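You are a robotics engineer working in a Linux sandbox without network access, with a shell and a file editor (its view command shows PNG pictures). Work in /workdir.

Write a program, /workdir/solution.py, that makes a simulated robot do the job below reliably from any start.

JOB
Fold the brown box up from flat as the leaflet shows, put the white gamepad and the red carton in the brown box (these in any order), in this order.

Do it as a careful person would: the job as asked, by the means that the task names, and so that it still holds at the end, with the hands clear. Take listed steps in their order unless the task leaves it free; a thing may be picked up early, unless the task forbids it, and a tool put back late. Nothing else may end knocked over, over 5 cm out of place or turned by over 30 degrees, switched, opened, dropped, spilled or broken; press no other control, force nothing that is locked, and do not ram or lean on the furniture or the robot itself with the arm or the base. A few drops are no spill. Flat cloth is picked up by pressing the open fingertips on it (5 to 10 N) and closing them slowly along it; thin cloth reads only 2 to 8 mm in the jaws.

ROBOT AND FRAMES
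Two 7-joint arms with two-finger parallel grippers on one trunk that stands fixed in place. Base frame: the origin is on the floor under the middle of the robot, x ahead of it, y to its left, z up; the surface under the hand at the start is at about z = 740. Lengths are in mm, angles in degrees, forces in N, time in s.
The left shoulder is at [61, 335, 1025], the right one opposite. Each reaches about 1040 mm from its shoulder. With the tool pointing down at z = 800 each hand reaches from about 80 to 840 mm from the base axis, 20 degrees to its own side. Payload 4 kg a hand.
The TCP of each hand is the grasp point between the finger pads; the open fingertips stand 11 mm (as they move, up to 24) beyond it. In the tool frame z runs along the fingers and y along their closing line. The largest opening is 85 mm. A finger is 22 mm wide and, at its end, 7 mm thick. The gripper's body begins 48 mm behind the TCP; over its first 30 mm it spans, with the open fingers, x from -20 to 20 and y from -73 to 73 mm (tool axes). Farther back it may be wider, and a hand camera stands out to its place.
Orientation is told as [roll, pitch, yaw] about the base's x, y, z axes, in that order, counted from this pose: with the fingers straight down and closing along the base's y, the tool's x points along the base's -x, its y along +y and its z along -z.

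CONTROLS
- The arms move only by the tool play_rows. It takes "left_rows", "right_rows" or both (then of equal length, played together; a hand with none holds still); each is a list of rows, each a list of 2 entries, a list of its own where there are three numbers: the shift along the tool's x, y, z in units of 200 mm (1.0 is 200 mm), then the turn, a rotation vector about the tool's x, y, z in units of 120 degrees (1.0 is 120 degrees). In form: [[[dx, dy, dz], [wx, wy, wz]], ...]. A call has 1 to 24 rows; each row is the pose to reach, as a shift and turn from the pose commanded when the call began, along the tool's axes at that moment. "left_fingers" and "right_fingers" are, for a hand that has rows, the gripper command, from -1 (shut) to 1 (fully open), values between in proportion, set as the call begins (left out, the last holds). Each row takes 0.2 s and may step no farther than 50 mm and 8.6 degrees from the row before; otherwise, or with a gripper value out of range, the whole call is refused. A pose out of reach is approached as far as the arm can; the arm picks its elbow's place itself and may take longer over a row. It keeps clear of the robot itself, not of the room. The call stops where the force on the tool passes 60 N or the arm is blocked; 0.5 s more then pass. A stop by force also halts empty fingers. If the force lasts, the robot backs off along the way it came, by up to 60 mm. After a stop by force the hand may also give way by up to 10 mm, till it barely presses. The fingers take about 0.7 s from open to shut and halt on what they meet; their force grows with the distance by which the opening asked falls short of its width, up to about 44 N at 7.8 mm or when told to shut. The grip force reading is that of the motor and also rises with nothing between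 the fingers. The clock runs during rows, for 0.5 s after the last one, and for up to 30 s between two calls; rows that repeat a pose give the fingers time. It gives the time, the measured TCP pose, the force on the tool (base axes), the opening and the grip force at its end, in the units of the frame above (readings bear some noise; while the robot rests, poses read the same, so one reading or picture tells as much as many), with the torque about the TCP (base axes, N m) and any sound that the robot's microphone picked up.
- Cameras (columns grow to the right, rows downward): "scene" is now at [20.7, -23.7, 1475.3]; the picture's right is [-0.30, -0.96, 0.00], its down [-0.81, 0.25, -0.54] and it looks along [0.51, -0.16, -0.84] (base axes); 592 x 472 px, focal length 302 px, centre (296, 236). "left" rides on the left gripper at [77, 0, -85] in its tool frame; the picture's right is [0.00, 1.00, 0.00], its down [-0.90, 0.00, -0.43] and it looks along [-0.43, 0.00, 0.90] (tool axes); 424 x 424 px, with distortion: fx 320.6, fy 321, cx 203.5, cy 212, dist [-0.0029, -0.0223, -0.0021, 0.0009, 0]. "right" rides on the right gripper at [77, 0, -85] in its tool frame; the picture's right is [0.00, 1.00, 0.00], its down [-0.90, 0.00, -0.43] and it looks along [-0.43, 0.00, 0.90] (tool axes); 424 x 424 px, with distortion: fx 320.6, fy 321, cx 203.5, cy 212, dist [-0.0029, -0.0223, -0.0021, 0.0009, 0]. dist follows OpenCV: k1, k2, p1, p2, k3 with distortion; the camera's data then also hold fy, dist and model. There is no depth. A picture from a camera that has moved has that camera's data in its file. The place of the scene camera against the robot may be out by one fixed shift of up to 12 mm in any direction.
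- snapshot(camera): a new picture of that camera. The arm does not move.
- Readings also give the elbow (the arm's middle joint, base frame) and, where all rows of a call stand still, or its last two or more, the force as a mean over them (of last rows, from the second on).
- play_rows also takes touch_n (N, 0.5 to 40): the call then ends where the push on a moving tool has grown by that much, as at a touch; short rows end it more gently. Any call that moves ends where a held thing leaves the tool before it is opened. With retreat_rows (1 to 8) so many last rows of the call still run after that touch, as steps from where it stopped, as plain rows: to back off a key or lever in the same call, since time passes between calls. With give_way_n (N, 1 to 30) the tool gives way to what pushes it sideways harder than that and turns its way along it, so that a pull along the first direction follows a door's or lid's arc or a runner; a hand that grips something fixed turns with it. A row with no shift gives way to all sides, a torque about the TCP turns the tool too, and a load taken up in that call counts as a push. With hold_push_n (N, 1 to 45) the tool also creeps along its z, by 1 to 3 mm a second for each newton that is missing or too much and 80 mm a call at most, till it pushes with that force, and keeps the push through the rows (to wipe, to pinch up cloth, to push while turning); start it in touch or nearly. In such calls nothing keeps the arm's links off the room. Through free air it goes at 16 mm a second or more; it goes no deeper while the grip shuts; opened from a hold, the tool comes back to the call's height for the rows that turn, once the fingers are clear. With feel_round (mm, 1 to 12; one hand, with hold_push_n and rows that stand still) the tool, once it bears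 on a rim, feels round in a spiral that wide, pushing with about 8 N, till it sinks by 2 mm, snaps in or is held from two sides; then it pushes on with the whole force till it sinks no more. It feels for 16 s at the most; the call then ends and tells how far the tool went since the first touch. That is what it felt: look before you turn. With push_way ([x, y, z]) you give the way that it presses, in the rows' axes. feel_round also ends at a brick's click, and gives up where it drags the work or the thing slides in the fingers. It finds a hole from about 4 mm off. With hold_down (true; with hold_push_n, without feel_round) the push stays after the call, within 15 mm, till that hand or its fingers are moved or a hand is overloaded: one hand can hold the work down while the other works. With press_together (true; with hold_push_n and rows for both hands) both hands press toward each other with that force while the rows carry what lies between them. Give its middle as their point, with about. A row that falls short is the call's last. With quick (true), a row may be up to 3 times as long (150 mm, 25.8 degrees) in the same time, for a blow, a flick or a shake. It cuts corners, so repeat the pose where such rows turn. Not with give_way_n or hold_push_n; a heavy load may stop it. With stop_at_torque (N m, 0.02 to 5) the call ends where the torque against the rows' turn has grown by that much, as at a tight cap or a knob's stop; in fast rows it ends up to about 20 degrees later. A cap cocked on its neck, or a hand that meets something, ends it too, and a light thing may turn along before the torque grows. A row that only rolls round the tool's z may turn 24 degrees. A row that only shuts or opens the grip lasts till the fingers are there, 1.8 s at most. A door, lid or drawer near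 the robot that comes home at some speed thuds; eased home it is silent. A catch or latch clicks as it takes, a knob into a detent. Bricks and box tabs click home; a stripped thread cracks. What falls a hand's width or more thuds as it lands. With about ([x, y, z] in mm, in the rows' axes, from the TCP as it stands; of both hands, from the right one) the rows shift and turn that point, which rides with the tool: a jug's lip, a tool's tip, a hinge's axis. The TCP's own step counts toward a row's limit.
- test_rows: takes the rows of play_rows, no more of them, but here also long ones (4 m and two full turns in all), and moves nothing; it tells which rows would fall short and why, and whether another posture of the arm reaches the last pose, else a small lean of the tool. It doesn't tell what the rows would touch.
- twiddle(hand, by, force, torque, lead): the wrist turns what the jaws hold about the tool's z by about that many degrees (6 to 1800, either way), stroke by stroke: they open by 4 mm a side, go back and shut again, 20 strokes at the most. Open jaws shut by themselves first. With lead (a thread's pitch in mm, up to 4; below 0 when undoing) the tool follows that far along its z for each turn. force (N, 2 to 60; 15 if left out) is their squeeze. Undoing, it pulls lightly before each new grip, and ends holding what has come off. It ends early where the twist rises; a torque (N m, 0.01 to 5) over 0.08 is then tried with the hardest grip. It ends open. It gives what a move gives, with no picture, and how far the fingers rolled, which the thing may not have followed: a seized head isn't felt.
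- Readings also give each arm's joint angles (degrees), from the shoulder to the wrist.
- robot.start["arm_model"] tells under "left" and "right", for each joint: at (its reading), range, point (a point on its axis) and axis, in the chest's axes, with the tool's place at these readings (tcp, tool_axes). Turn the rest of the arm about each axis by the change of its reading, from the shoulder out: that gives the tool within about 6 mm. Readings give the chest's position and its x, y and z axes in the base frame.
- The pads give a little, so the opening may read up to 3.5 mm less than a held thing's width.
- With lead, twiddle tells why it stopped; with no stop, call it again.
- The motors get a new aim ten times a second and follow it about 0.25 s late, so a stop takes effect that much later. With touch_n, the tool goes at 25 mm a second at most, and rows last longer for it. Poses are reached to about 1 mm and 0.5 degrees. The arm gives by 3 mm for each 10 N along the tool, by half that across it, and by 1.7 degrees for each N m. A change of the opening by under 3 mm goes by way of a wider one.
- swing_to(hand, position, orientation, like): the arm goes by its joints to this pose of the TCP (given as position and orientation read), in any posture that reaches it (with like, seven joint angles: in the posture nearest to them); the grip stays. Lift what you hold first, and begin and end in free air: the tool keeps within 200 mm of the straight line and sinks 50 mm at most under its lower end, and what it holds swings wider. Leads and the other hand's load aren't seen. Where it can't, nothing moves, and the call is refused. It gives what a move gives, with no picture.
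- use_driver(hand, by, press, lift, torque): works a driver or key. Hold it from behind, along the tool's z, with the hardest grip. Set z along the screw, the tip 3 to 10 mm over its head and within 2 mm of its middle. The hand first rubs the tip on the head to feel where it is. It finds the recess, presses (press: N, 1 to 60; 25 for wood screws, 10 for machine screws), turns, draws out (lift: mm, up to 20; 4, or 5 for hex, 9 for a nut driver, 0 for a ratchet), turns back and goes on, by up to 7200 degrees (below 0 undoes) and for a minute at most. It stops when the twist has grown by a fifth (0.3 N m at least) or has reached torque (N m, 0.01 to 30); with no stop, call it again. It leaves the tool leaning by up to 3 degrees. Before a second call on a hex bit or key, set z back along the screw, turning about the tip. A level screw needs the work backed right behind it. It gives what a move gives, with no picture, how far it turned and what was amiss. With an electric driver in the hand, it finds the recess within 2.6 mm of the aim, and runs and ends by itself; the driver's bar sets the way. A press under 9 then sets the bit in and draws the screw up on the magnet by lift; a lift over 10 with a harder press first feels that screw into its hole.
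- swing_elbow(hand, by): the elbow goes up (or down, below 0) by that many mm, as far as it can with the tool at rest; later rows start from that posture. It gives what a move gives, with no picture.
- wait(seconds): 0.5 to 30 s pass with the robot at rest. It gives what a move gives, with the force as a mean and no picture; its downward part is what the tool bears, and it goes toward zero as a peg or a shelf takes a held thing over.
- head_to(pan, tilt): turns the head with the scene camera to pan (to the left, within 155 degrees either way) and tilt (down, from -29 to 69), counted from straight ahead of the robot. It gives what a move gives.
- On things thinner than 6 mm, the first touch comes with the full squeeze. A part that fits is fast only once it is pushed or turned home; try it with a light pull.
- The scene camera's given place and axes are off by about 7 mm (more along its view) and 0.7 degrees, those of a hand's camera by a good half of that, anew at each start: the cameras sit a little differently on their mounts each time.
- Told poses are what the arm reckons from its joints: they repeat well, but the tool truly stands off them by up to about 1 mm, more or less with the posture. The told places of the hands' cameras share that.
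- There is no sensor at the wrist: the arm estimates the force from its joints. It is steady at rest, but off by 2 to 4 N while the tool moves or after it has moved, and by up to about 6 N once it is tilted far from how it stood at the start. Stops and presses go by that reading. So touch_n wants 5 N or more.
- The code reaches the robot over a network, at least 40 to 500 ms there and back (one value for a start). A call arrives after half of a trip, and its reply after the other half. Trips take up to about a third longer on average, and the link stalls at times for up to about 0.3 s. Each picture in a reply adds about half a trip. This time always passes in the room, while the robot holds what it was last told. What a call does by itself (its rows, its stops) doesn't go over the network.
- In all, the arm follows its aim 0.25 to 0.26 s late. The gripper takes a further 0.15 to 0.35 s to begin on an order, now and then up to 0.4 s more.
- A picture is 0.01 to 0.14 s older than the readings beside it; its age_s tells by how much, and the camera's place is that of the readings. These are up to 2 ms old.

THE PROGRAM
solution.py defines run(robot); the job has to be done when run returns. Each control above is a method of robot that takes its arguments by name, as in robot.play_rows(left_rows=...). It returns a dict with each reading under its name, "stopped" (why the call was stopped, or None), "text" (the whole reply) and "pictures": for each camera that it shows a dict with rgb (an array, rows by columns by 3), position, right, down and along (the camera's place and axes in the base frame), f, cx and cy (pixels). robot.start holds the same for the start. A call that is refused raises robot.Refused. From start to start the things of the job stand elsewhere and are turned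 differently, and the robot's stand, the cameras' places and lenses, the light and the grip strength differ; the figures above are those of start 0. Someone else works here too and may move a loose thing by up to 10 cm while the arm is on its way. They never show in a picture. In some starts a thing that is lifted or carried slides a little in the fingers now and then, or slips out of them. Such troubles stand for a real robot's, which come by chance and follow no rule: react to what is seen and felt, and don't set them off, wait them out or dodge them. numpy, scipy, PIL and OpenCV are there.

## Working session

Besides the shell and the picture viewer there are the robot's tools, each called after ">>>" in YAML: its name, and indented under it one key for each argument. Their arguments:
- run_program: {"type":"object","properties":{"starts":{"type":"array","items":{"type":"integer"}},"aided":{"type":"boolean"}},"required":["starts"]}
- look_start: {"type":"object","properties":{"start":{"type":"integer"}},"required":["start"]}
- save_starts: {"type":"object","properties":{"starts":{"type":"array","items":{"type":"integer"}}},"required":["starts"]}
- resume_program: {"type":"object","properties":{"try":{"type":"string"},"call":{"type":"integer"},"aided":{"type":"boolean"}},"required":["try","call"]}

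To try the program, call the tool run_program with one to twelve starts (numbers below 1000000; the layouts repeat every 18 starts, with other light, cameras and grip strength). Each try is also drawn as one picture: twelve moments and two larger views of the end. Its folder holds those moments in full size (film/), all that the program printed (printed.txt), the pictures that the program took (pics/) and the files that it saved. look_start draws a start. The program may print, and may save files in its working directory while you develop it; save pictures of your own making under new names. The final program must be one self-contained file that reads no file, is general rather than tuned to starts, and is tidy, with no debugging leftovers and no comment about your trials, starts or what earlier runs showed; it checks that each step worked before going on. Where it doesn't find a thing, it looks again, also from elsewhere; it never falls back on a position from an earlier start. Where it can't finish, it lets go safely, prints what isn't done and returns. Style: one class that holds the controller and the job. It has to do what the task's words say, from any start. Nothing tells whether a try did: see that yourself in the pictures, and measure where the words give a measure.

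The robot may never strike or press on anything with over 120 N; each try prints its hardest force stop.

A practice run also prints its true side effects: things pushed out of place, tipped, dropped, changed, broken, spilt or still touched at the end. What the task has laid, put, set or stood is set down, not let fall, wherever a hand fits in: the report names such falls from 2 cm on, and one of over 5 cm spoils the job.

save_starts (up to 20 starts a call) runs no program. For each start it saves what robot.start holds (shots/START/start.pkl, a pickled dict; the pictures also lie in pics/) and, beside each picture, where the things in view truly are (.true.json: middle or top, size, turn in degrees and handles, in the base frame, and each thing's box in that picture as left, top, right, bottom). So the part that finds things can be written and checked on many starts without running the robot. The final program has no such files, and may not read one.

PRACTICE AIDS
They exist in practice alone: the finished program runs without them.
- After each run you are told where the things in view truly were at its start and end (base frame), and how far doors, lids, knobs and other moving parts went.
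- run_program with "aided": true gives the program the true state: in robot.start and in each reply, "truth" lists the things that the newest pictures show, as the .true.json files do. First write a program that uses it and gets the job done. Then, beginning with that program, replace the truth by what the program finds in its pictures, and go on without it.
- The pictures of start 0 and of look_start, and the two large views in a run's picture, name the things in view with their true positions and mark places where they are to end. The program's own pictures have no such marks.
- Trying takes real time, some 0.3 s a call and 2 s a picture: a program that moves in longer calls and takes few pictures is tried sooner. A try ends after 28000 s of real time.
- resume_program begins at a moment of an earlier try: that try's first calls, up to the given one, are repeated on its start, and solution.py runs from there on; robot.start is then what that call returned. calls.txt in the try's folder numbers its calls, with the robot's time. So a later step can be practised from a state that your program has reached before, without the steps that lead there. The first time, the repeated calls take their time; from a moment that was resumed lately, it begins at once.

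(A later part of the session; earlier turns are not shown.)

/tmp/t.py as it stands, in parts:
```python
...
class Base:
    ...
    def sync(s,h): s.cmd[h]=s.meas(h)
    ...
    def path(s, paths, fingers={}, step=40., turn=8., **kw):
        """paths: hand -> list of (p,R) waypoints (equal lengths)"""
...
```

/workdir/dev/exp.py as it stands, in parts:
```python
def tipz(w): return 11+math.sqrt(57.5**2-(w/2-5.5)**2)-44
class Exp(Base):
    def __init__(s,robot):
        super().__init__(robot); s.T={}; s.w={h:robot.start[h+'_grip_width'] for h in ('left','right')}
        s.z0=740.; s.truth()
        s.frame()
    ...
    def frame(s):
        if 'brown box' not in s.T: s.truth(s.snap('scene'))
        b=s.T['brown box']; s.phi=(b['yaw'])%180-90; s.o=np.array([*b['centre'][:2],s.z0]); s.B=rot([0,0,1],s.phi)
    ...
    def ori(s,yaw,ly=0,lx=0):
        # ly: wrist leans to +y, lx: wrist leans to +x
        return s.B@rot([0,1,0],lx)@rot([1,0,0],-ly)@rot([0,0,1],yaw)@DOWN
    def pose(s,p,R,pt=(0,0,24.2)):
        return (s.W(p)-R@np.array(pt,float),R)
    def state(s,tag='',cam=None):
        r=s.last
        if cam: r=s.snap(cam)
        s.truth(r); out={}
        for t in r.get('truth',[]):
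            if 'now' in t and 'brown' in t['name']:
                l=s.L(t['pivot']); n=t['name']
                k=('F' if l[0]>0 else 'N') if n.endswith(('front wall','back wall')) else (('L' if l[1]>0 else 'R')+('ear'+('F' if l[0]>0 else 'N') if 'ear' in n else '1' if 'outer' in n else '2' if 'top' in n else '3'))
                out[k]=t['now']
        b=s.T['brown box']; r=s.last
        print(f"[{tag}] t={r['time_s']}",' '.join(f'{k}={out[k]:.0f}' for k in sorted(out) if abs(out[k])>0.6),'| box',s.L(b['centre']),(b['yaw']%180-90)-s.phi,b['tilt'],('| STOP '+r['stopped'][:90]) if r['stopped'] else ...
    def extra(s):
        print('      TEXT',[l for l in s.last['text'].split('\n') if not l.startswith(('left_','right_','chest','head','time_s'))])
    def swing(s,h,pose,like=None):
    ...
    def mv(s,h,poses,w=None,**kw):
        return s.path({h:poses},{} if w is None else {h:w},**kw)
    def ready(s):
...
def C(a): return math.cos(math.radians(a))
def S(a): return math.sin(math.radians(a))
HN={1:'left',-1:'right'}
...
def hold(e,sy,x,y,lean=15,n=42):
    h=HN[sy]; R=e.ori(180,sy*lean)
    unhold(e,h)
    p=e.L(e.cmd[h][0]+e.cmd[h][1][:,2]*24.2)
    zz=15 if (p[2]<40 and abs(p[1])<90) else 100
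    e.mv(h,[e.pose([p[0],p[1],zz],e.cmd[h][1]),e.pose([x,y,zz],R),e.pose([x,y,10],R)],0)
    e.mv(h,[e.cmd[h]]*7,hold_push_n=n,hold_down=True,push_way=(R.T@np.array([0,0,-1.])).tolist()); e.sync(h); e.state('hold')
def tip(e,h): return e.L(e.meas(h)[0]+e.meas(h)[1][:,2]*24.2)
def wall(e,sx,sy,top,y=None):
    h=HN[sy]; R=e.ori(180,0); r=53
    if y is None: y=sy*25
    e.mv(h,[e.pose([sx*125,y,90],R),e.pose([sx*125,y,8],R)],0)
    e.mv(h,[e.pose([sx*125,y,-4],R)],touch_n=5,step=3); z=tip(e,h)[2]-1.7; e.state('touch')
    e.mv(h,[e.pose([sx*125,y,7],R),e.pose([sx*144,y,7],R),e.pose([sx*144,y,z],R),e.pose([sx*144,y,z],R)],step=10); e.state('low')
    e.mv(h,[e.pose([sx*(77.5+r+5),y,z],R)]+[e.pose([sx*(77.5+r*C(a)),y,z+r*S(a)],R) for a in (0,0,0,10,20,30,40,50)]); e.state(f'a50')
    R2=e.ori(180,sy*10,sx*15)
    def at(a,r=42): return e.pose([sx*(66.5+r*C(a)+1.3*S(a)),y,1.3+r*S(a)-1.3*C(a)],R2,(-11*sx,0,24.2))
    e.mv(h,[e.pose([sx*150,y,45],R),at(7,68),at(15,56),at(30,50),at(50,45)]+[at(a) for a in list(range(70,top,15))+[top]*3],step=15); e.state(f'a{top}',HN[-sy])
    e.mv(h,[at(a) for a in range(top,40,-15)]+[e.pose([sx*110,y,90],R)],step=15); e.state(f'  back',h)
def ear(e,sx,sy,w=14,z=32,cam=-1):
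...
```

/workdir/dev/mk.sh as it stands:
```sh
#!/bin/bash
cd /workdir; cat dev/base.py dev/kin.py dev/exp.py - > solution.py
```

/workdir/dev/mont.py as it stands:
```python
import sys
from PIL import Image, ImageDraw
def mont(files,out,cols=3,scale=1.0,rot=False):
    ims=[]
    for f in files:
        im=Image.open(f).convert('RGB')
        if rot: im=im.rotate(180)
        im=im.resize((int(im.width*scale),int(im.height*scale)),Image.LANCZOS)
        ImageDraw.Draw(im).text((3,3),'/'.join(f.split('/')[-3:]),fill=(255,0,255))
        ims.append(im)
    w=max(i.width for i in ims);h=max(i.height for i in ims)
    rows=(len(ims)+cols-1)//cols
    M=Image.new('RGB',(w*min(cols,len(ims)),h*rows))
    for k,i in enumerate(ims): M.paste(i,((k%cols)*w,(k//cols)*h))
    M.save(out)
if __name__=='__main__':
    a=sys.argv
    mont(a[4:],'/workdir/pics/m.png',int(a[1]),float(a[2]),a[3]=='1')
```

>>> resume_program:
  try: "008_start2"
  call: 51
  aided: true

```text
start 2: the program ran to its end; ended at 130 s after 11 calls; force stops 0; side effects: return box is still touched; picture: runs/012_start2/film.png
truly, at the start (base frame, mm): brown box middle [434.0, -15.0, 741.0], turned -87.0 degrees; white gamepad middle [491.0, -409.0, 752.0], turned -12.0 degrees; brown box inside top [438.0, -14.0, 743.0], turned -87.0 degrees; red carton middle [642.0, -335.0, 755.0], turned -66.0 degrees; brown box right inner wall middle [445.0, -224.0, 741.0], turned to 0.0 degrees (shut 90.0, open 0.0); brown box back wall middle [532.0, -10.0, 741.0], turned to 0.0 degrees (shut 90.0, open 0.0); brown box left outer wall middle [427.0, 125.0, 741.0], turned to 0.0 degrees (shut 90.0, open 0.0); brown box left back ear middle [524.0, 125.0, 741.0], turned to 0.0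 degrees (shut 90.0, open 0.0); brown box right wall top middle [443.0, -189.0, 741.0], turned to 0.0 degrees (shut 90.0, open 0.0); brown box left wall top middle [425.0, 160.0, 741.0], turned to 0.0 degrees (shut 90.0, open 0.0); brown box front wall middle [336.0, -20.0, 741.0], turned to 0.0 degrees (shut 90.0, open 0.0); brown box left front ear middle [331.0, 115.0, 741.0], turned to 0.0 degrees (shut 90.0, open 0.0); brown box left inner wall middle [424.0, 194.0, 741.0], turned to 0.0 degrees (shut 90.0, open 0.0); brown box right outer wall middle [441.0, -154.0, 741.0], turned to 0.0 degrees (shut 90.0, open 0.0); brown box right front ear middle [344.0, -154.0, 741.0], turned to 0.0 degrees (shut 90.0, open 0.0); brown box right back ear middle [538.0, -144.0, 741.0], turned to 0.0 degrees (shut 90.0, open 0.0)
truly, at the end (base frame, mm): brown box middle [441.0, -22.0, 741.0], turned -87.0 degrees; white gamepad middle [491.0, -409.0, 752.0], turned -12.0 degrees; red carton middle [642.0, -335.0, 755.0], turned -66.0 degrees; brown box back wall middle [506.0, -19.0, 773.0], turned to 91.8 degrees (shut 90.0, open 0.0); brown box left back ear middle [518.0, 110.0, 772.0], turned to -39.0 degrees (shut 90.0, open 0.0); brown box left outer wall middle [433.0, 118.0, 742.0], turned to 0.1 degrees (shut 90.0, open 0.0); brown box front wall middle [343.0, -27.0, 742.0], turned to -0.0 degrees (shut 90.0, open 0.0); brown box left wall top middle [432.0, 153.0, 742.0], turned to -0.0 degrees (shut 90.0, open 0.0); brown box left front ear middle [337.0, 107.0, 742.0], turned to 0.1 degrees (shut 90.0, open 0.0); brown box right front ear middle [351.0, -162.0, 742.0], turned to 0.0 degrees (shut 90.0, open 0.0); brown box left inner wall middle [430.0,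 187.0, 742.0], turned to -0.0 degrees (shut 90.0, open 0.0); brown box right back ear middle [532.0, -146.0, 772.0], turned to -39.0 degrees (shut 90.0, open 0.0); brown box right outer wall middle [448.0, -162.0, 742.0], turned to 0.3 degrees (shut 90.0, open 0.0); brown box right wall top middle [450.0, -197.0, 742.0], turned to -0.0 degrees (shut 90.0, open 0.0); brown box right inner wall middle [452.0, -231.0, 742.0], turned to -0.0 degrees (shut 90.0, open 0.0); red tube cap middle [405.0, 291.0, 750.0], turned 90.0 degrees
truly, parts that move: brown box right inner wall turns from 90 (shut) to 0 (open) degrees: 0 at the start, 0 to 0 on the way, -0 at the end; brown box back wall turns from 90 (shut) to 0 (open) degrees: 0 at the start, 0 to 92.1 on the way, 91.8 at the end; brown box left outer wall turns from 90 (shut) to 0 (open) degrees: 0 at the start, 0 to 0.1 on the way, 0.1 at the end; brown box left back ear turns from 90 (shut) to 0 (open) degrees: 0 at the start, -39 to 0 on the way, -39 at the end; brown box right wall top turns from 90 (shut) to 0 (open) degrees: 0 at the start, 0 to 0 on the way, -0 at the end; brown box left wall top turns from 90 (shut) to 0 (open) degrees: 0 at the start, 0 to 0 on the way, -0 at the end; brown box front wall turns from 90 (shut) to 0 (open) degrees: 0 at the start, 0 to 0.1 on the way, -0 at the end; brown box left front ear turns from 90 (shut) to 0 (open) degrees: 0 at the start, 0 to 0.1 on the way, 0.1 at the end
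[hold] t=110.5 F=92 LearF=-39 RearF=-39 | box [-0. -1.  1.] 0.0 0   l tip[35.7 44.5  2. ] err0.0 F[-11.3   6.   41.7] w0.0 r tip[-150.7 -150.5  100. ] err0.2 F[-1.3  0.5 -1.1] w0.0
[touch] t=114.8 F=92 LearF=-39 RearF=-39 | box [0. 0. 1.] 0.0 0 | STOP stopped in row 4 (right hand): the force on the tool changed by as much as was asked; the   l tip[36.1 45.2  2.1] err0.4 F[-10.3   5.5  40.7] w0.0 r tip[-125.3  -24.9    2.9] err0.0 F[ 0.4 -0.4  1.3] w0.0
[low] t=116.7 F=92 LearF=-39 RearF=-39 | box [0. 0. 1.] 0.0 0   l tip[36.2 45.1  2.1] err0.5 F[-10.2   5.1  40.6] w0.0 r tip[-145.   -25.1    1.1] err1.0 F[-0.2  0.8  0.2] w0.0
[a50] t=119.6 F=92 LearF=-39 RearF=-39 | box [ 5.  -1.2  1. ] 1.0 0   l tip[39.7 44.4  2.2] err3.9 F[-7.1  6.6 41.2] w0.0 r tip[-112.2  -25.1   41.5] err0.7 F[-0.9  0.2 -1.2] w0.0
[a150] t=124.8 F=92 LearF=-39 RearF=-39 | box [ 5.  -1.2  1. ] 1.0 0   l tip[39.9 44.2  2.2] err4.1 F[-6.2  6.3 40.9] w0.0 r tip[-42.1 -25.   19.5] err1.2 F[-0.6  1.5  0.7] w0.0
[  back] t=129.0 F=92 LearF=-39 RearF=-39 | box [ 5.  -1.2  1. ] 1.0 0   l tip[40.  44.1  2.2] err4.2 F[-5.7  5.3 39.4] w0.0 r tip[-110.8  -24.8   89.7] err0.8 F[-0.8  0.6 -0.7] w0.0
```

```bash
cd /workdir; python3 - <<'E'
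s=open('dev/exp.py').read()
a=s.index("    e.mv(h,[e.cmd[h]]*7,hold_push_n=n"); b=s.index("def tip(")
s=s[:a]+"""    way=(R.T@np.array([0,0,-1.])).tolist()
    e.mv(h,[e.cmd[h]]*5,hold_push_n=n/2,hold_down=True,push_way=way); e.sync(h); e.state('hold1')
    F=np.array(e.last[h+'_contact_force']); d=(F*n/F[2]-e.B@np.array([*push,0]))/1.7; d[2]=0
    p=e.cmd[h][0]
    e.mv(h,[(p+d*k,e.cmd[h][1]) for k in (.4,.7,1,1,1)],hold_push_n=n,hold_down=True,push_way=way); e.sync(h); e.state('hold')
"""+s[b:]
s=s.replace("n=42","n=42,push=(0,0)")
a=s.index("    e.mv(h,[e.pose([sx*(77.5+r+5)"); b=s.index("    R2=e.ori(180,sy*10,sx*15)")
s=s[:a]+"""    e.mv(h,[e.pose([sx*132,y,z],R)],touch_n=5,step=2); e.state('edge'); x0=abs(tip(e,h)[0])-61.5
    e.mv(h,[e.pose([sx*(x0+r*C(a)),y,z+r*S(a)],R) for a in (0,0,8,18,28,38,50)]); e.state(f'a50')
"""+s[b:]
s=s.replace("r=53","r=52").replace("[:90]","[:70]")
open('dev/exp.py','w').write(s)
E
dev/mk.sh <<'E'
def run(robot):
    e=Exp(robot)
    R=e.ori(180,0)
    hold(e,1,35,45,push=(5,0)); e.frame()
    wall(e,-1,-1,150)
    if e.T['brown box front wall']['now']<50: return
    e.mv('right',[e.pose([-110,-150,100],R)])
    hold(e,1,42,55,20); e.frame()
    ear(e,1,-1)
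    hold(e,1,-44,55,20); e.frame()
    ear(e,-1,-1)
    e.state('end','scene')
E
```

```text
(no output)
```

>>> resume_program:
  try: "008_start2"
  call: 51
  aided: true

```text
start 2: the program ran to its end; ended at 187 s after 45 calls; force stops 0; side effects: return box is still touched; picture: runs/013_start2/film.png
truly, at the start (base frame, mm): brown box middle [434.0, -15.0, 741.0], turned -87.0 degrees; white gamepad middle [491.0, -409.0, 752.0], turned -12.0 degrees; brown box inside top [438.0, -14.0, 743.0], turned -87.0 degrees; red carton middle [642.0, -335.0, 755.0], turned -66.0 degrees; brown box right inner wall middle [445.0, -224.0, 741.0], turned to 0.0 degrees (shut 90.0, open 0.0); brown box back wall middle [532.0, -10.0, 741.0], turned to 0.0 degrees (shut 90.0, open 0.0); brown box left outer wall middle [427.0, 125.0, 741.0], turned to 0.0 degrees (shut 90.0, open 0.0); brown box left back ear middle [524.0, 125.0, 741.0], turned to 0.0 degrees (shut 90.0, open 0.0); brown box right wall top middle [443.0, -189.0, 741.0], turned to 0.0 degrees (shut 90.0, open 0.0); brown box left wall top middle [425.0, 160.0, 741.0], turned to 0.0 degrees (shut 90.0, open 0.0); brown box front wall middle [336.0, -20.0, 741.0], turned to 0.0 degrees (shut 90.0, open 0.0); brown box left front ear middle [331.0, 115.0, 741.0], turned to 0.0 degrees (shut 90.0, open 0.0); brown box left inner wall middle [424.0, 194.0, 741.0], turned to 0.0 degrees (shut 90.0, open 0.0); brown box right outer wall middle [441.0, -154.0, 741.0], turned to 0.0 degrees (shut 90.0, open 0.0); brown box right front ear middle [344.0, -154.0, 741.0], turned to 0.0 degrees (shut 90.0, open 0.0); brown box right back ear middle [538.0, -144.0, 741.0], turned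 to 0.0 degrees (shut 90.0, open 0.0)
truly, at the end (base frame, mm): brown box middle [431.0, -19.0, 741.0], turned -86.0 degrees; white gamepad middle [491.0, -409.0, 752.0], turned -12.0 degrees; brown box inside top [435.0, -19.0, 743.0], turned -86.0 degrees; red carton middle [642.0, -335.0, 755.0], turned -66.0 degrees; brown box front wall middle [355.0, -24.0, 772.0], turned to 72.3 degrees (shut 90.0, open 0.0); brown box right front ear middle [391.0, -125.0, 779.0], turned to 93.6 degrees (shut 90.0, open 0.0); brown box left front ear middle [347.0, 111.0, 770.0], turned to -0.6 degrees (shut 90.0, open 0.0); brown box left outer wall middle [422.0, 121.0, 742.0], turned to 0.1 degrees (shut 90.0, open 0.0); brown box left wall top middle [420.0, 156.0, 742.0], turned to -0.0 degrees (shut 90.0, open 0.0); brown box back wall middle [502.0, -14.0, 773.0], turned to 82.5 degrees (shut 90.0, open 0.0); brown box right back ear middle [479.0, -118.0, 775.0], turned to 94.6 degrees (shut 90.0, open 0.0); brown box right outer wall middle [440.0, -158.0, 742.0], turned to 0.1 degrees (shut 90.0, open 0.0); brown box left back ear middle [512.0, 115.0, 769.0], turned to -38.9 degrees (shut 90.0, open 0.0); brown box left inner wall middle [418.0, 190.0, 742.0], turned to -0.0 degrees (shut 90.0, open 0.0); brown box right wall top middle [442.0, -193.0, 742.0], turned to -0.0 degrees (shut 90.0, open 0.0); brown box right inner wall middle [445.0, -228.0, 742.0], turned to -0.0 degrees (shut 90.0, open 0.0)
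truly, parts that move: brown box right inner wall turns from 90 (shut) to 0 (open) degrees: 0 at the start, 0 to 0 on the way, -0 at the end; brown box back wall turns from 90 (shut) to 0 (open) degrees: 0 at the start, 0 to 92.1 on the way, 82.5 at the end; brown box left outer wall turns from 90 (shut) to 0 (open) degrees: 0 at the start, 0 to 0.1 on the way, 0.1 at the end; brown box left back ear turns from 90 (shut) to 0 (open) degrees: 0 at the start, -39 to 0 on the way, -38.9 at the end; brown box right wall top turns from 90 (shut) to 0 (open) degrees: 0 at the start, 0 to 0 on the way, -0 at the end; brown box left wall top turns from 90 (shut) to 0 (open) degrees: 0 at the start, 0 to 0 on the way, -0 at the end; brown box front wall turns from 90 (shut) to 0 (open) degrees: 0 at the start, 0 to 141.3 on the way, 72.3 at the end; brown box left front ear turns from 90 (shut) to 0 (open) degrees: 0 at the start, -13.2 to 0.1 on the way, -0.6 at the end
l tip[41.9 54.6  2.3] err0.0 F[-1.7 -0.  41.9] w0.0 r tip[-110.6 -150.2   99.4] err1.0 F[-0.2  0.1 -1.1] w0.0
[swept] t=150.5 F=86 LearF=-39 N=76 RearF=144 | box [0. 0. 1.] 0.0 0   l tip[45.9 52.7  2.3] err0.1 F[-0.9 -0.2 41.3] w0.0 r tip[ 78.6 -73.2  32.2] err1.3 F[-1.4 -0.1 -0.2] w85.2
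[w50] t=152.8 F=85 LearF=-39 N=76 RearF=145 | box [0. 0. 1.] 0.0 0   l tip[45.9 52.7  2.3] err0.1 F[-1.4 -0.1 41.4] w0.0 r tip[ 62.5 -70.9  32.1] err1.4 F[-2.8  1.8 -0.6] w50.3
[w28] t=155.5 F=89 LearF=-39 N=76 RearF=150 | box [0. 0. 1.] 0.0 0   l tip[45.9 52.7  2.3] err0.1 F[-1.3 -0.1 41.2] w0.0 r tip[ 55.  -71.4  32.3] err1.6 F[-0.6  0.2 -0.2] w28.4
[w14] t=158.6 F=90 LearF=-39 N=76 RearF=166 | box [0. 0. 1.] 0.0 0   l tip[45.9 52.7  2.3] err0.1 F[-1.3 -0.4 41.4] w0.0 r tip[ 61.7 -71.   32.4] err1.2 F[-2.1  1.6 -0.9] w14.5
[off] t=161.3 F=82 LearF=-39 N=76 RearF=95 | box [0. 0. 1.] 0.0 0   l tip[45.9 52.7  2.3] err0.1 F[-1.4 -0.4 41.6] w0.0 r tip[ 70.2 -71.2  90.2] err1.4 F[-0.7  0.6 -1.1] w60.0
[hold1] t=167.6 F=82 LearF=-39 N=76 RearF=95 | box [-1.9  1.1  1. ] 1.0 0   l tip[-43.9  55.    2.4] err0.0 F[-3.5  2.7 21.2] w0.0 r tip[ 70.6 -71.5  89.9] err1.7 F[-0.9  0.  -2.7] w60.0
[hold] t=169.6 F=82 LearF=-39 N=76 RearF=95 | box [-1.9  1.1  1. ] 1.0 0   l tip[-43.8  54.9   2.3] err0.0 F[-1.6 -0.6 41.9] w0.0 r tip[ 70.5 -71.5  90. ] err1.7 F[-0.3  0.2 -2.3] w60.0
[swept] t=175.5 F=82 LearF=-39 N=76 RearF=95 RearN=139 | box [0. 0. 1.] 0.0 0   l tip[-40.9  54.6   2.3] err0.0 F[-2.  -1.7 41. ] w0.0 r tip[-77.7 -71.8  32. ] err0.8 F[ 0.1 -0.6  0.7] w85.2
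[w50] t=178.0 F=82 LearF=-39 N=74 RearF=95 RearN=139 | box [0. 0. 1.] 0.0 0   l tip[-40.9  54.5   2.3] err0.1 F[-2.1 -1.4 41. ] w0.0 r tip[-60.6 -70.6  32.4] err1.1 F[0.4 0.3 0.7] w50.3
[w28] t=180.2 F=82 LearF=-39 N=89 RearF=95 RearN=150 | box [0. 0. 1.] 0.0 0   l tip[-40.9  54.5   2.3] err0.1 F[-2.1 -1.1 41. ] w0.0 r tip[-54.4 -70.4  32.2] err0.5 F[-3.3  1.6 -0.2] w28.4
[w14] t=182.4 F=82 LearF=-39 N=91 RearF=95 RearN=168 | box [0. 0. 1.] 0.0 0   l tip[-40.9  54.5   2.3] err0.1 F[-2.1 -1.3 40.8] w0.0 r tip[-61.5 -70.8  32.4] err1.1 F[-3.4 -0.7  0.3] w12.1
[off] t=185.1 F=82 LearF=-39 N=72 RearF=95 RearN=94 | box [0. 0. 1.] 0.0 0   l tip[-40.9  54.5   2.3] err0.1 F[-1.9 -1.  40.9] w0.0 r tip[-69.6 -71.3  89.8] err1.5 F[-1.5  0.5 -2.1] w60.0
[end] t=185.1 F=82 LearF=-39 N=72 RearF=95 RearN=94 | box [0. 0. 1.] 0.0 0   l tip[-40.9  54.5   2.3] err0.1 F[-1.9 -1.  40.9] w0.0 r tip[-69.6 -71.3  89.8] err1.5 F[-1.5  0.5 -2.1] w60.0
```

```bash
cd /workdir; head -9 runs/013_start2/printed.txt; tail -n 1 runs/013_start2/calls.txt
```

```text
[hold1] t=110.1 F=92 LearF=-39 RearF=-39 | box [-0. -1.  1.] 0.0 0   l tip[35.7 44.4  2.2] err0.0 F[-6.   1.6 20.4] w0.0 r tip[-150.4 -150.6   99.9] err0.1 F[-1.5  0.7 -0.9] w0.0
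[hold] t=112.0 F=92 LearF=-39 RearF=-39 | box [-0. -1.  1.] 0.0 0   l tip[35.7 44.5  2.1] err0.0 F[ 2.2  3.4 41.4] w0.0 r tip[-150.5 -150.5   99.9] err0.0 F[-1.2  0.7 -0.7] w0.0
[touch] t=116.1 F=92 LearF=-39 RearF=-39 | box [0. 0. 1.] 0.0 0 | STOP stopped in row 4 (right hand): the force on the tool changed by as muc  l tip[35.8 45.5  2.1] err0.0 F[ 1.5  3.  40.9] w0.0 r tip[-126.5  -24.7    2.7] err0.0 F[ 1.6 -0.6  0.8] w0.0
[low] t=118.2 F=92 LearF=-39 RearF=-39 | box [0. 0. 1.] 0.0 0   l tip[35.8 45.4  2.1] err0.1 F[ 1.8  3.4 41.2] w0.0 r tip[-143.3  -25.7    0.7] err1.0 F[-1.2  0.3  0.9] w0.0
[edge] t=120.1 F=92 LearF=-39 RearF=-39 | box [0. 0. 1.] 0.0 0 | STOP stopped in row 5 (right hand): the force on the tool changed by as muc  l tip[35.8 45.4  2.1] err0.1 F[ 1.8  3.5 41.2] w0.0 r tip[-140.3  -25.5    0.9] err0.0 F[-0.4  1.1  0.2] w0.0
[a50] t=122.4 F=92 LearF=-39 N=41 RearF=-39 | box [ 2.  -1.1  1. ] 1.0 0   l tip[36.9 45.   2.1] err1.1 F[ 3.4  2.6 40.1] w0.0 r tip[-122.5  -27.6   42.2] err10.2 F[-16.6  -2.7   7.2] w0.0
[a150] t=127.6 F=92 LearF=-39 LearN=-13 N=141 RearF=-39 RearN=-13 | box [ 2.  -1.1  1. ] 1.0 0   l tip[36.9 44.8  1.9] err1.2 F[ 4.5  3.  39.7] w0.0 r tip[-43.3 -25.   25.3] err5.1 F[-7.6 -1.1  9.9] w0.0
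[  back] t=132.0 F=92 LearF=-39 N=76 RearF=-39 | box [ 2.  -1.1  1. ] 1.0 0   l tip[36.8 44.8  1.9] err1.2 F[ 3.9  3.3 39.8] w0.0 r tip[-110.2  -25.4   90.3] err0.8 F[-2.1 -0.6 -0.9] w0.0
[hold1] t=139.7 F=91 LearF=-39 N=76 RearF=-39 | box [-3.   1.1  1. ] 1.0 0   l tip[41.8 54.7  2.4] err0.0 F[-4.7  3.8 21.3] w0.0 r tip[-110.5 -150.3   99. ] err1.2 F[-0.5 -0.5 -1.2] w0.0
96 186.3 s snapshot
```

```bash
cd /workdir; sed -i "s/; e.state('hold1')//" dev/exp.py; cat >> dev/exp.py <<'E'
def chain(a1,a23,d,off=0):
    """(u,z) of the point d along the inner wall, off towards its outer face"""
    a3=a1+a23
    return (108.3+63*C(a1)+6.7*C(a1+a23/2)+d*C(a3)+off*S(a3), 1.3+63*S(a1)+6.7*S(a1+a23/2)+d*S(a3)-off*C(a3))
def flap(e,sx,sy,pre=5,d=44):
    h=HN[sy]; R=e.ori(180,0); u=178+d; y=sy*u
    e.mv(h,[e.pose([sx*58,y,100],R),e.pose([sx*58,y,8],R)],0)
    e.mv(h,[e.pose([sx*58,y,-4],R)],touch_n=5,step=3); z=tip(e,h)[2]-1.9; e.state('touch')
    e.mv(h,[e.pose([sx*58,y,7],R),e.pose([sx*78,y,7],R),e.pose([sx*78,y,z],R),e.pose([sx*78,y,z],R)],step=10); e.state('low')
    e.mv(h,[e.pose([sx*64,y,z],R)],touch_n=5,step=2); e.state('edge'); x0=abs(tip(e,h)[0])-pre
    def at(a1,a23):
        uu,zz=chain(a1,a23,d)
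        return e.pose([sx*x0,sy*uu,zz-1.3+z-3*min(1,a1/30)],e.ori(180,sy*min(15,a1/4)))
    e.mv(h,[at(a,0) for a in (0,0,5,12,22,34,46,58,70,80,88)]+[at(90,a) for a in (20,45,70)]); e.state('up','scene')
    p,R=e.cmd[h]
    e.mv(h,[at(90,35),at(80,25),at(65,25),at(50,25)]); e.state('back')
    p,R=e.cmd[h]
    e.mv(h,[(p+e.B@[sx*20,0,0],R),(p+e.B@[sx*20,0,40],R)]); e.state('free','scene')
def roll(e,sy,w=36):
    h=HN[sy]
    def inner(u,z,lean,w):
        R=e.ori(180,sy*lean); s=np.sign(R[:,1]@e.B[:,1])*sy   # tool y sign that points outward
        return e.pose([0,sy*u,z],R,(0,-s*(w/2+3.5),tipz(w)))
    def outer(u,z,lean,w):
        R=e.ori(180,sy*lean); s=np.sign(R[:,1]@e.B[:,1])*sy
        return e.pose([0,sy*u,z],R,(0,s*w/2,tipz(w)))
    e.mv(h,[inner(205,135,20,w),inner(195,80,20,w)],w); e.state('behind',HN[-sy])
    for a1,a23 in ((50,30),(65,45),(80,60),(90,80)):
        e.mv(h,[inner(*chain(a1,a23,32,3),20,w)],step=10); e.state(f'{a1},{a23}')
    e.state('',HN[-sy])
    for z,lean in ((50,12),(42,6),(32,0),(22,0)):
        e.mv(h,[outer(110,z,lean,w)],step=5); e.state(f'z{z}',HN[-sy])
    for ww in (24,12,0):
        e.mv(h,[outer(110,22,0,max(ww,9))]*4,ww); e.state(f'w{ww}',HN[-sy]); e.extra()
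    e.mv(h,[e.cmd[h]],30); e.state('open')
    e.mv(h,[outer(120,100,0,30)]); e.state('out','scene')
E
dev/mk.sh <<'E'
def run(robot):
    e=Exp(robot)
    hold(e,1,0,20,25,push=(-8,0)); e.frame()
    flap(e,1,-1); e.frame()
    if e.T['brown box right outer wall']['now']<30: return
    roll(e,-1)
E
```

```text
(no output)
```

>>> resume_program:
  try: "013_start2"
  call: 96
  aided: true

```text
start 2: the program ran to its end; ended at 243 s after 37 calls; force stops 3, the hardest at 69 N; side effects: return box is still touched; picture: runs/014_start2/film.png
truly, at the start (base frame, mm): brown box middle [434.0, -15.0, 741.0], turned -87.0 degrees; white gamepad middle [491.0, -409.0, 752.0], turned -12.0 degrees; brown box inside top [438.0, -14.0, 743.0], turned -87.0 degrees; red carton middle [642.0, -335.0, 755.0], turned -66.0 degrees; brown box right inner wall middle [445.0, -224.0, 741.0], turned to 0.0 degrees (shut 90.0, open 0.0); brown box back wall middle [532.0, -10.0, 741.0], turned to 0.0 degrees (shut 90.0, open 0.0); brown box left outer wall middle [427.0, 125.0, 741.0], turned to 0.0 degrees (shut 90.0, open 0.0); brown box left back ear middle [524.0, 125.0, 741.0], turned to 0.0 degrees (shut 90.0, open 0.0); brown box right wall top middle [443.0, -189.0, 741.0], turned to 0.0 degrees (shut 90.0, open 0.0); brown box left wall top middle [425.0, 160.0, 741.0], turned to 0.0 degrees (shut 90.0, open 0.0); brown box front wall middle [336.0, -20.0, 741.0], turned to 0.0 degrees (shut 90.0, open 0.0); brown box left front ear middle [331.0, 115.0, 741.0], turned to 0.0 degrees (shut 90.0, open 0.0); brown box left inner wall middle [424.0, 194.0, 741.0], turned to 0.0 degrees (shut 90.0, open 0.0); brown box right outer wall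 middle [441.0, -154.0, 741.0], turned to 0.0 degrees (shut 90.0, open 0.0); brown box right front ear middle [344.0, -154.0, 741.0], turned to 0.0 degrees (shut 90.0, open 0.0); brown box right back ear middle [538.0, -144.0, 741.0], turned to 0.0 degrees (shut 90.0, open 0.0)
truly, at the end (base frame, mm): brown box middle [429.0, 37.0, 741.0], turned -87.0 degrees; white gamepad middle [491.0, -409.0, 752.0], turned -12.0 degrees; brown box inside top [433.0, 37.0, 743.0], turned -87.0 degrees; red carton middle [642.0, -335.0, 755.0], turned -66.0 degrees; brown box right inner wall middle [437.0, -128.0, 818.0], turned to 6.8 degrees (shut 90.0, open 0.0); brown box back wall middle [500.0, 40.0, 773.0], turned to 82.4 degrees (shut 90.0, open 0.0); brown box right wall top middle [437.0, -121.0, 785.0], turned to 34.3 degrees (shut 90.0, open 0.0); brown box front wall middle [353.0, 33.0, 772.0], turned to 72.3 degrees (shut 90.0, open 0.0); brown box right back ear middle [475.0, -64.0, 775.0], turned to 94.7 degrees (shut 90.0, open 0.0); brown box right front ear middle [387.0, -69.0, 779.0], turned to 92.8 degrees (shut 90.0, open 0.0); brown box right outer wall middle [436.0, -96.0, 761.0], turned to 39.0 degrees (shut 90.0, open 0.0); brown box left outer wall middle [422.0, 177.0, 742.0], turned to 0.2 degrees (shut 90.0, open 0.0); brown box left back ear middle [512.0, 169.0, 769.0], turned to -38.3 degrees (shut 90.0, open 0.0); brown box left front ear middle [347.0, 168.0, 770.0], turned to -0.5 degrees (shut 90.0, open 0.0); brown box left wall top middle [421.0, 211.0, 742.0], turned to -0.1 degrees (shut 90.0, open 0.0); brown box left inner wall middle [419.0, 246.0, 742.0], turned to -0.1 degrees (shut 90.0, open 0.0)
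truly, parts that move: brown box right inner wall turns from 90 (shut) to 0 (open) degrees: 0 at the start, 0 to 14.2 on the way, 6.8 at the end; brown box back wall turns from 90 (shut) to 0 (open) degrees: 0 at the start, 0 to 92.1 on the way, 82.4 at the end; brown box left outer wall turns from 90 (shut) to 0 (open) degrees: 0 at the start, 0 to 0.2 on the way, 0.2 at the end; brown box left back ear turns from 90 (shut) to 0 (open) degrees: 0 at the start, -39 to 0 on the way, -38.3 at the end; brown box right wall top turns from 90 (shut) to 0 (open) degrees: 0 at the start, -0.4 to 67 on the way, 34.3 at the end; brown box left wall top turns from 90 (shut) to 0 (open) degrees: 0 at the start, -0.1 to 0 on the way, -0.1 at the end; brown box front wall turns from 90 (shut) to 0 (open) degrees: 0 at the start, 0 to 141.3 on the way, 72.3 at the end; brown box left front ear turns from 90 (shut) to 0 (open) degrees: 0 at the start, -13.2 to 0.1 on the way, -0.5 at the end
1.] 0.0 0   l tip[ 1.1 17.1  2.5] err0.3 F[-5.1 -0.7 41.5] w0.0 r tip[  0.9 -90.   58.8] err15.0 F[-8.  -2.8 30.8] w36.7
[z32] t=228.7 F=82 LearF=-39 N=72 R1=92 R2=7 R3=12 RearF=103 RearN=95 | box [ 1.  -0.1  1. ] 0.0 0   l tip[ 1.2 17.1  2.5] err0.4 F[-4.9 -1.1 40.8] w0.0 r tip[  1.4 -88.9  56.2] err24.2 F[-10.   -2.5  48.6] w37.6
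[z22] t=230.7 F=82 LearF=-39 N=72 R1=91 R2=8 R3=8 RearF=97 RearN=94 | box [1.1 0.9 1. ] 1.0 0 | STOP stopped in row 2 (right hand): the force on the tool passed its limit   l tip[ 2.2 18.2  3.6] err2.1 F[-0.7  2.3  6.4] w0.0 r tip[  2.4 -88.1  58.4] err0.0 F[-1.4 -0.6  7. ] w41.7
[w24] t=232.7 F=82 LearF=-39 N=72 R1=85 R2=10 R3=12 RearF=95 RearN=94 | box [2.2 2.9 1. ] 1.0 0 | STOP stopped in row 3 (right hand): the force on the tool passed its limit   l tip[ 3.1 18.2  3.9] err2.9 F[0.1 1.6 2.5] w0.0 r tip[  4.8 -93.2  58.9] err0.0 F[-3.7 -2.3 10.8] w24.5
      TEXT ["right joints allow a turn about the tool's z of: [210.0, -260.0]", 'stops so far: 2, the hardest at 69 N', 'stopped in row 3 (right hand): the force on the tool passed its limit at 69 N (the readings are from after the stop); the commanded pose is now the measured one']
[w12] t=234.8 F=82 LearF=-38 N=72 R1=61 R2=26 R3=14 RearF=98 RearN=93 | box [ 4.  19.8  1. ] 1.0 0 | STOP stopped in row 3 (right hand): the force on the tool passed its limit   l tip[ 3.6 18.4  4.3] err3.6 F[ 0.7 -0.1  2.1] w0.0 r tip[   6.5 -106.2   52.8] err0.0 F[-1.6  0.7  3.1] w24.5
      TEXT ["right joints allow a turn about the tool's z of: [210.0, -260.0]", 'stops so far: 3, the hardest at 69 N', 'stopped in row 3 (right hand): the force on the tool passed its limit at 69 N (the readings are from after the stop); the commanded pose is now the measured one']
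[w0] t=237.2 F=82 LearF=-38 N=72 R1=26 R2=67 R3=4 RearF=95 RearN=93 | box [ 1.8 53.   1. ] 0.0 0   l tip[ 4.2 18.4  4.2] err3.9 F[1.1 0.5 2.1] w0.0 r tip[  -0.  -107.2   24.7] err3.4 F[-1.9 -4.5  9.5] w10.4
      TEXT ["right joints allow a turn about the tool's z of: [210.0, -260.0]", 'stops so far: 3, the hardest at 69 N']
[open] t=241.2 F=82 LearF=-38 N=72 R1=31 R2=46 R3=10 RearF=95 RearN=93 | box [ 1.8 54.   1. ] 0.0 0   l tip[ 4.  18.4  4.1] err3.8 F[ 1.1 -0.1  1.7] w0.0 r tip[  -0.2 -106.5   29.8] err7.1 F[-1.8 -1.3  1. ] w29.6
[out] t=242.5 F=82 LearF=-38 N=72 R1=39 R2=34 R3=7 RearF=95 RearN=93 | box [ 1.8 54.   1. ] 0.0 0   l tip[ 4.  18.4  4.1] err3.8 F[1.4 0.1 1.7] w0.0 r tip[  -1.7 -106.4   98.5] err2.7 F[-1.5 -1.1 -1.5] w29.6
```

```bash
cd /workdir; head -15 runs/014_start2/printed.txt | sed 's/LearF=-39//; s/l tip.*r tip/r tip/; s/STOP stopped in.*as muc/STOP/'; sed -n 97,118p runs/014_start2/calls.txt | cut -d' ' -f1,2| tr '\n' ';'; python3 dev/mont.py 4 0.9 0 $(ls runs/014_start2/pics/*.png | tail -n 12 | head -8)
```

```text
[hold] t=193.6 F=82  N=72 RearF=95 RearN=94 | box [-0.9  2.1  1. ] 0.0 0   r tip[-69.6 -71.1  89.9] err0.1 F[-0.7 -0.3 -1. ] w60.0
[touch] t=199.3 F=82  N=72 RearF=95 RearN=94 | box [0. 0. 1.] 0.0 0 | STOP  r tip[  58.8 -221.1    2.9] err0.0 F[-1.   0.4  1.1] w0.0
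[low] t=201.3 F=82  N=72 RearF=95 RearN=94 | box [0. 0. 1.] 0.0 0   r tip[  78.2 -222.6    0.6] err0.7 F[-1.4 -0.4 -0.2] w0.0
[edge] t=203.6 F=82  N=72 RearF=95 RearN=94 | box [0. 0. 1.] 0.0 0 | STOP  r tip[  71.8 -221.9    1.3] err0.0 F[ 2.5  0.  -1.6] w0.0
[up] t=207.4 F=82  N=72 R1=40 RearF=95 RearN=94 | box [0. 0. 1.] -1.0 0   r tip[ 66.8 -63.9  80.3] err1.4 F[-0.7 -0.6  1. ] w0.0
[back] t=209.8 F=82  N=72 R1=40 RearF=95 RearN=94 | box [0. 0. 1.] -1.0 0   r tip[  66.6 -164.1   93.6] err1.3 F[-0.3  1.2  1.2] w0.0
[free] t=211.2 F=82  N=72 R1=40 RearF=95 RearN=94 | box [0. 0. 1.] -1.0 0   r tip[  87.1 -163.3  133.9] err0.9 F[-0.8  0.5  0.1] w0.0
[behind] t=213.9 F=82  N=72 R1=40 RearF=95 RearN=94 | box [0. 0. 1.] 0.0 0   r tip[  -0.3 -215.1   72.5] err0.3 F[-0.7  0.3  1. ] w36.0
[50,30] t=216.5 F=82  N=72 R1=43 RearF=95 RearN=94 | box [0. 0. 1.] 0.0 0   r tip[   0.6 -180.5   79.6] err0.7 F[-0.8 -1.   0.7] w36.0
[65,45] t=218.3 F=82  N=72 R1=58 R2=2 R3=2 RearF=95 RearN=94 | box [0. 0. 1.] 0.0 0   r tip[   0.1 -147.6   88.4] err0.6 F[-1.2 -1.9 -0.4] w36.0
[80,60] t=220.1 F=82  N=72 R1=73 R2=2 R3=2 RearF=95 RearN=94 | box [0. 0. 1.] 0.0 0   r tip[  -0.1 -114.8   85.2] err0.2 F[-0.1 -2.2 -0.8] w36.0
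[90,80] t=221.7 F=82  N=72 R1=88 R2=2 R3=1 RearF=95 RearN=94 | box [0. 0. 1.] 0.0 0   r tip[  0.3 -93.9  70.3] err0.8 F[-0.2 -0.5 -0.4] w36.0
[] t=221.7 F=82  N=72 R1=88 R2=2 R3=1 RearF=95 RearN=94 | box [0. 0. 1.] 0.0 0   r tip[  0.3 -93.9  70.3] err0.8 F[-0.2 -0.5 -0.4] w36.0
[z50] t=224.3 F=82  N=72 R1=90 R2=3 R3=2 RearF=95 RearN=94 | box [0. 0. 1.] 0.0 0   r tip[  0.4 -91.9  60.9] err7.2 F[-4.  -2.6 14.3] w36.0
[z42] t=226.4 F=82  N=72 R1=91 R2=5 R3=6 RearF=98 RearN=94 | box [0. 0. 1.] 0.0 0   r tip[  0.9 -90.   58.8] err15.0 F[-8.  -2.8 30.8] w36.7
97 187.9;98 189.7;99 191.7;100 193.6;101 197.6;102 199.3;103 201.3;104 203.6;105 207.4;106 207.9;107 209.8;108 211.2;109 211.6;110 213.9;111 214.4;112 216.5;113 218.3;114 220.1;115 221.7;116 222.3;117 224.3;118 224.8;
```

View /workdir/pics/m.png

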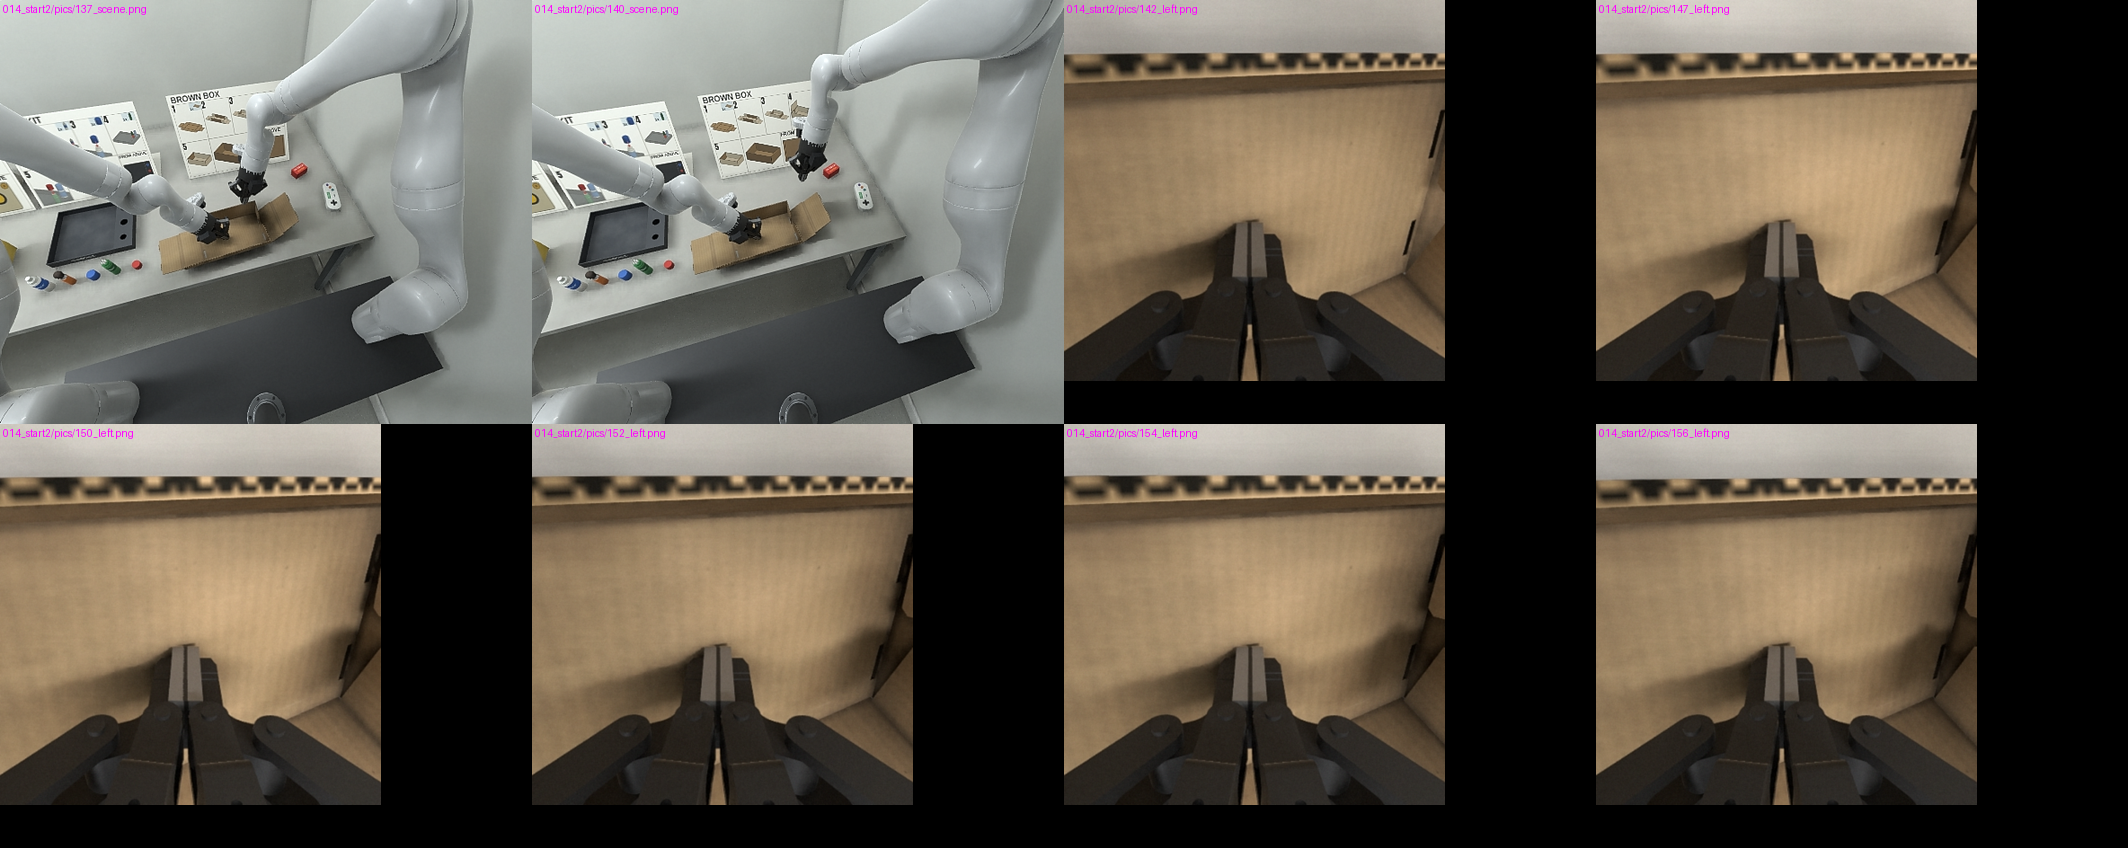

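```bash
cd /workdir; python3 - <<'E'
s=open('dev/exp.py').read()
a=s.index("    e.mv(h,[inner(205,135"); 
s=s[:a]+"""    e.mv(h,[inner(240,135,20,w),inner(240,60,20,w)],w); e.state('behind')
    for a1,a23,d in ((40,0,42),(60,0,40),(80,3,38),(90,20,35),(90,45,33),(90,70,32),(90,90,32)):
        e.mv(h,[inner(*chain(a1,a23,d,3),20,w)],step=10); e.state(f'{a1},{a23}')
    e.state('',h)
    for z,lean in ((46,12),(40,6),(32,0),(22,0)):
        if e.mv(h,[outer(110,z,lean,w)],step=5,touch_n=30): return e.state('stop',h)
        e.state(f'z{z}',h)
    for ww in (26,14,0):
        e.mv(h,[outer(110,22,0,max(ww,9))]*4,ww); e.state(f'w{ww}',h); e.extra()
    e.mv(h,[e.cmd[h]],30); e.state('open')
    e.mv(h,[outer(120,100,0,30)]); e.state('out','scene')
"""
s=s.replace("""for h in ('left','right')])
    def extra""","""for h in s.moved])
    def extra""").replace("s.z0=740.;","s.z0=740.; s.moved=[];").replace("        return s.path({h:poses}","        s.moved=[h]\n        return s.path({h:poses}").replace("'left_','right_'","'left','right'").replace("r['stopped'][:70]","r['stopped'][27:70]")
open('dev/exp.py','w').write(s)
E
dev/mk.sh <<'E'
def run(robot):
    e=Exp(robot)
    roll(e,-1,38)
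E
```

```text
(no output)
```

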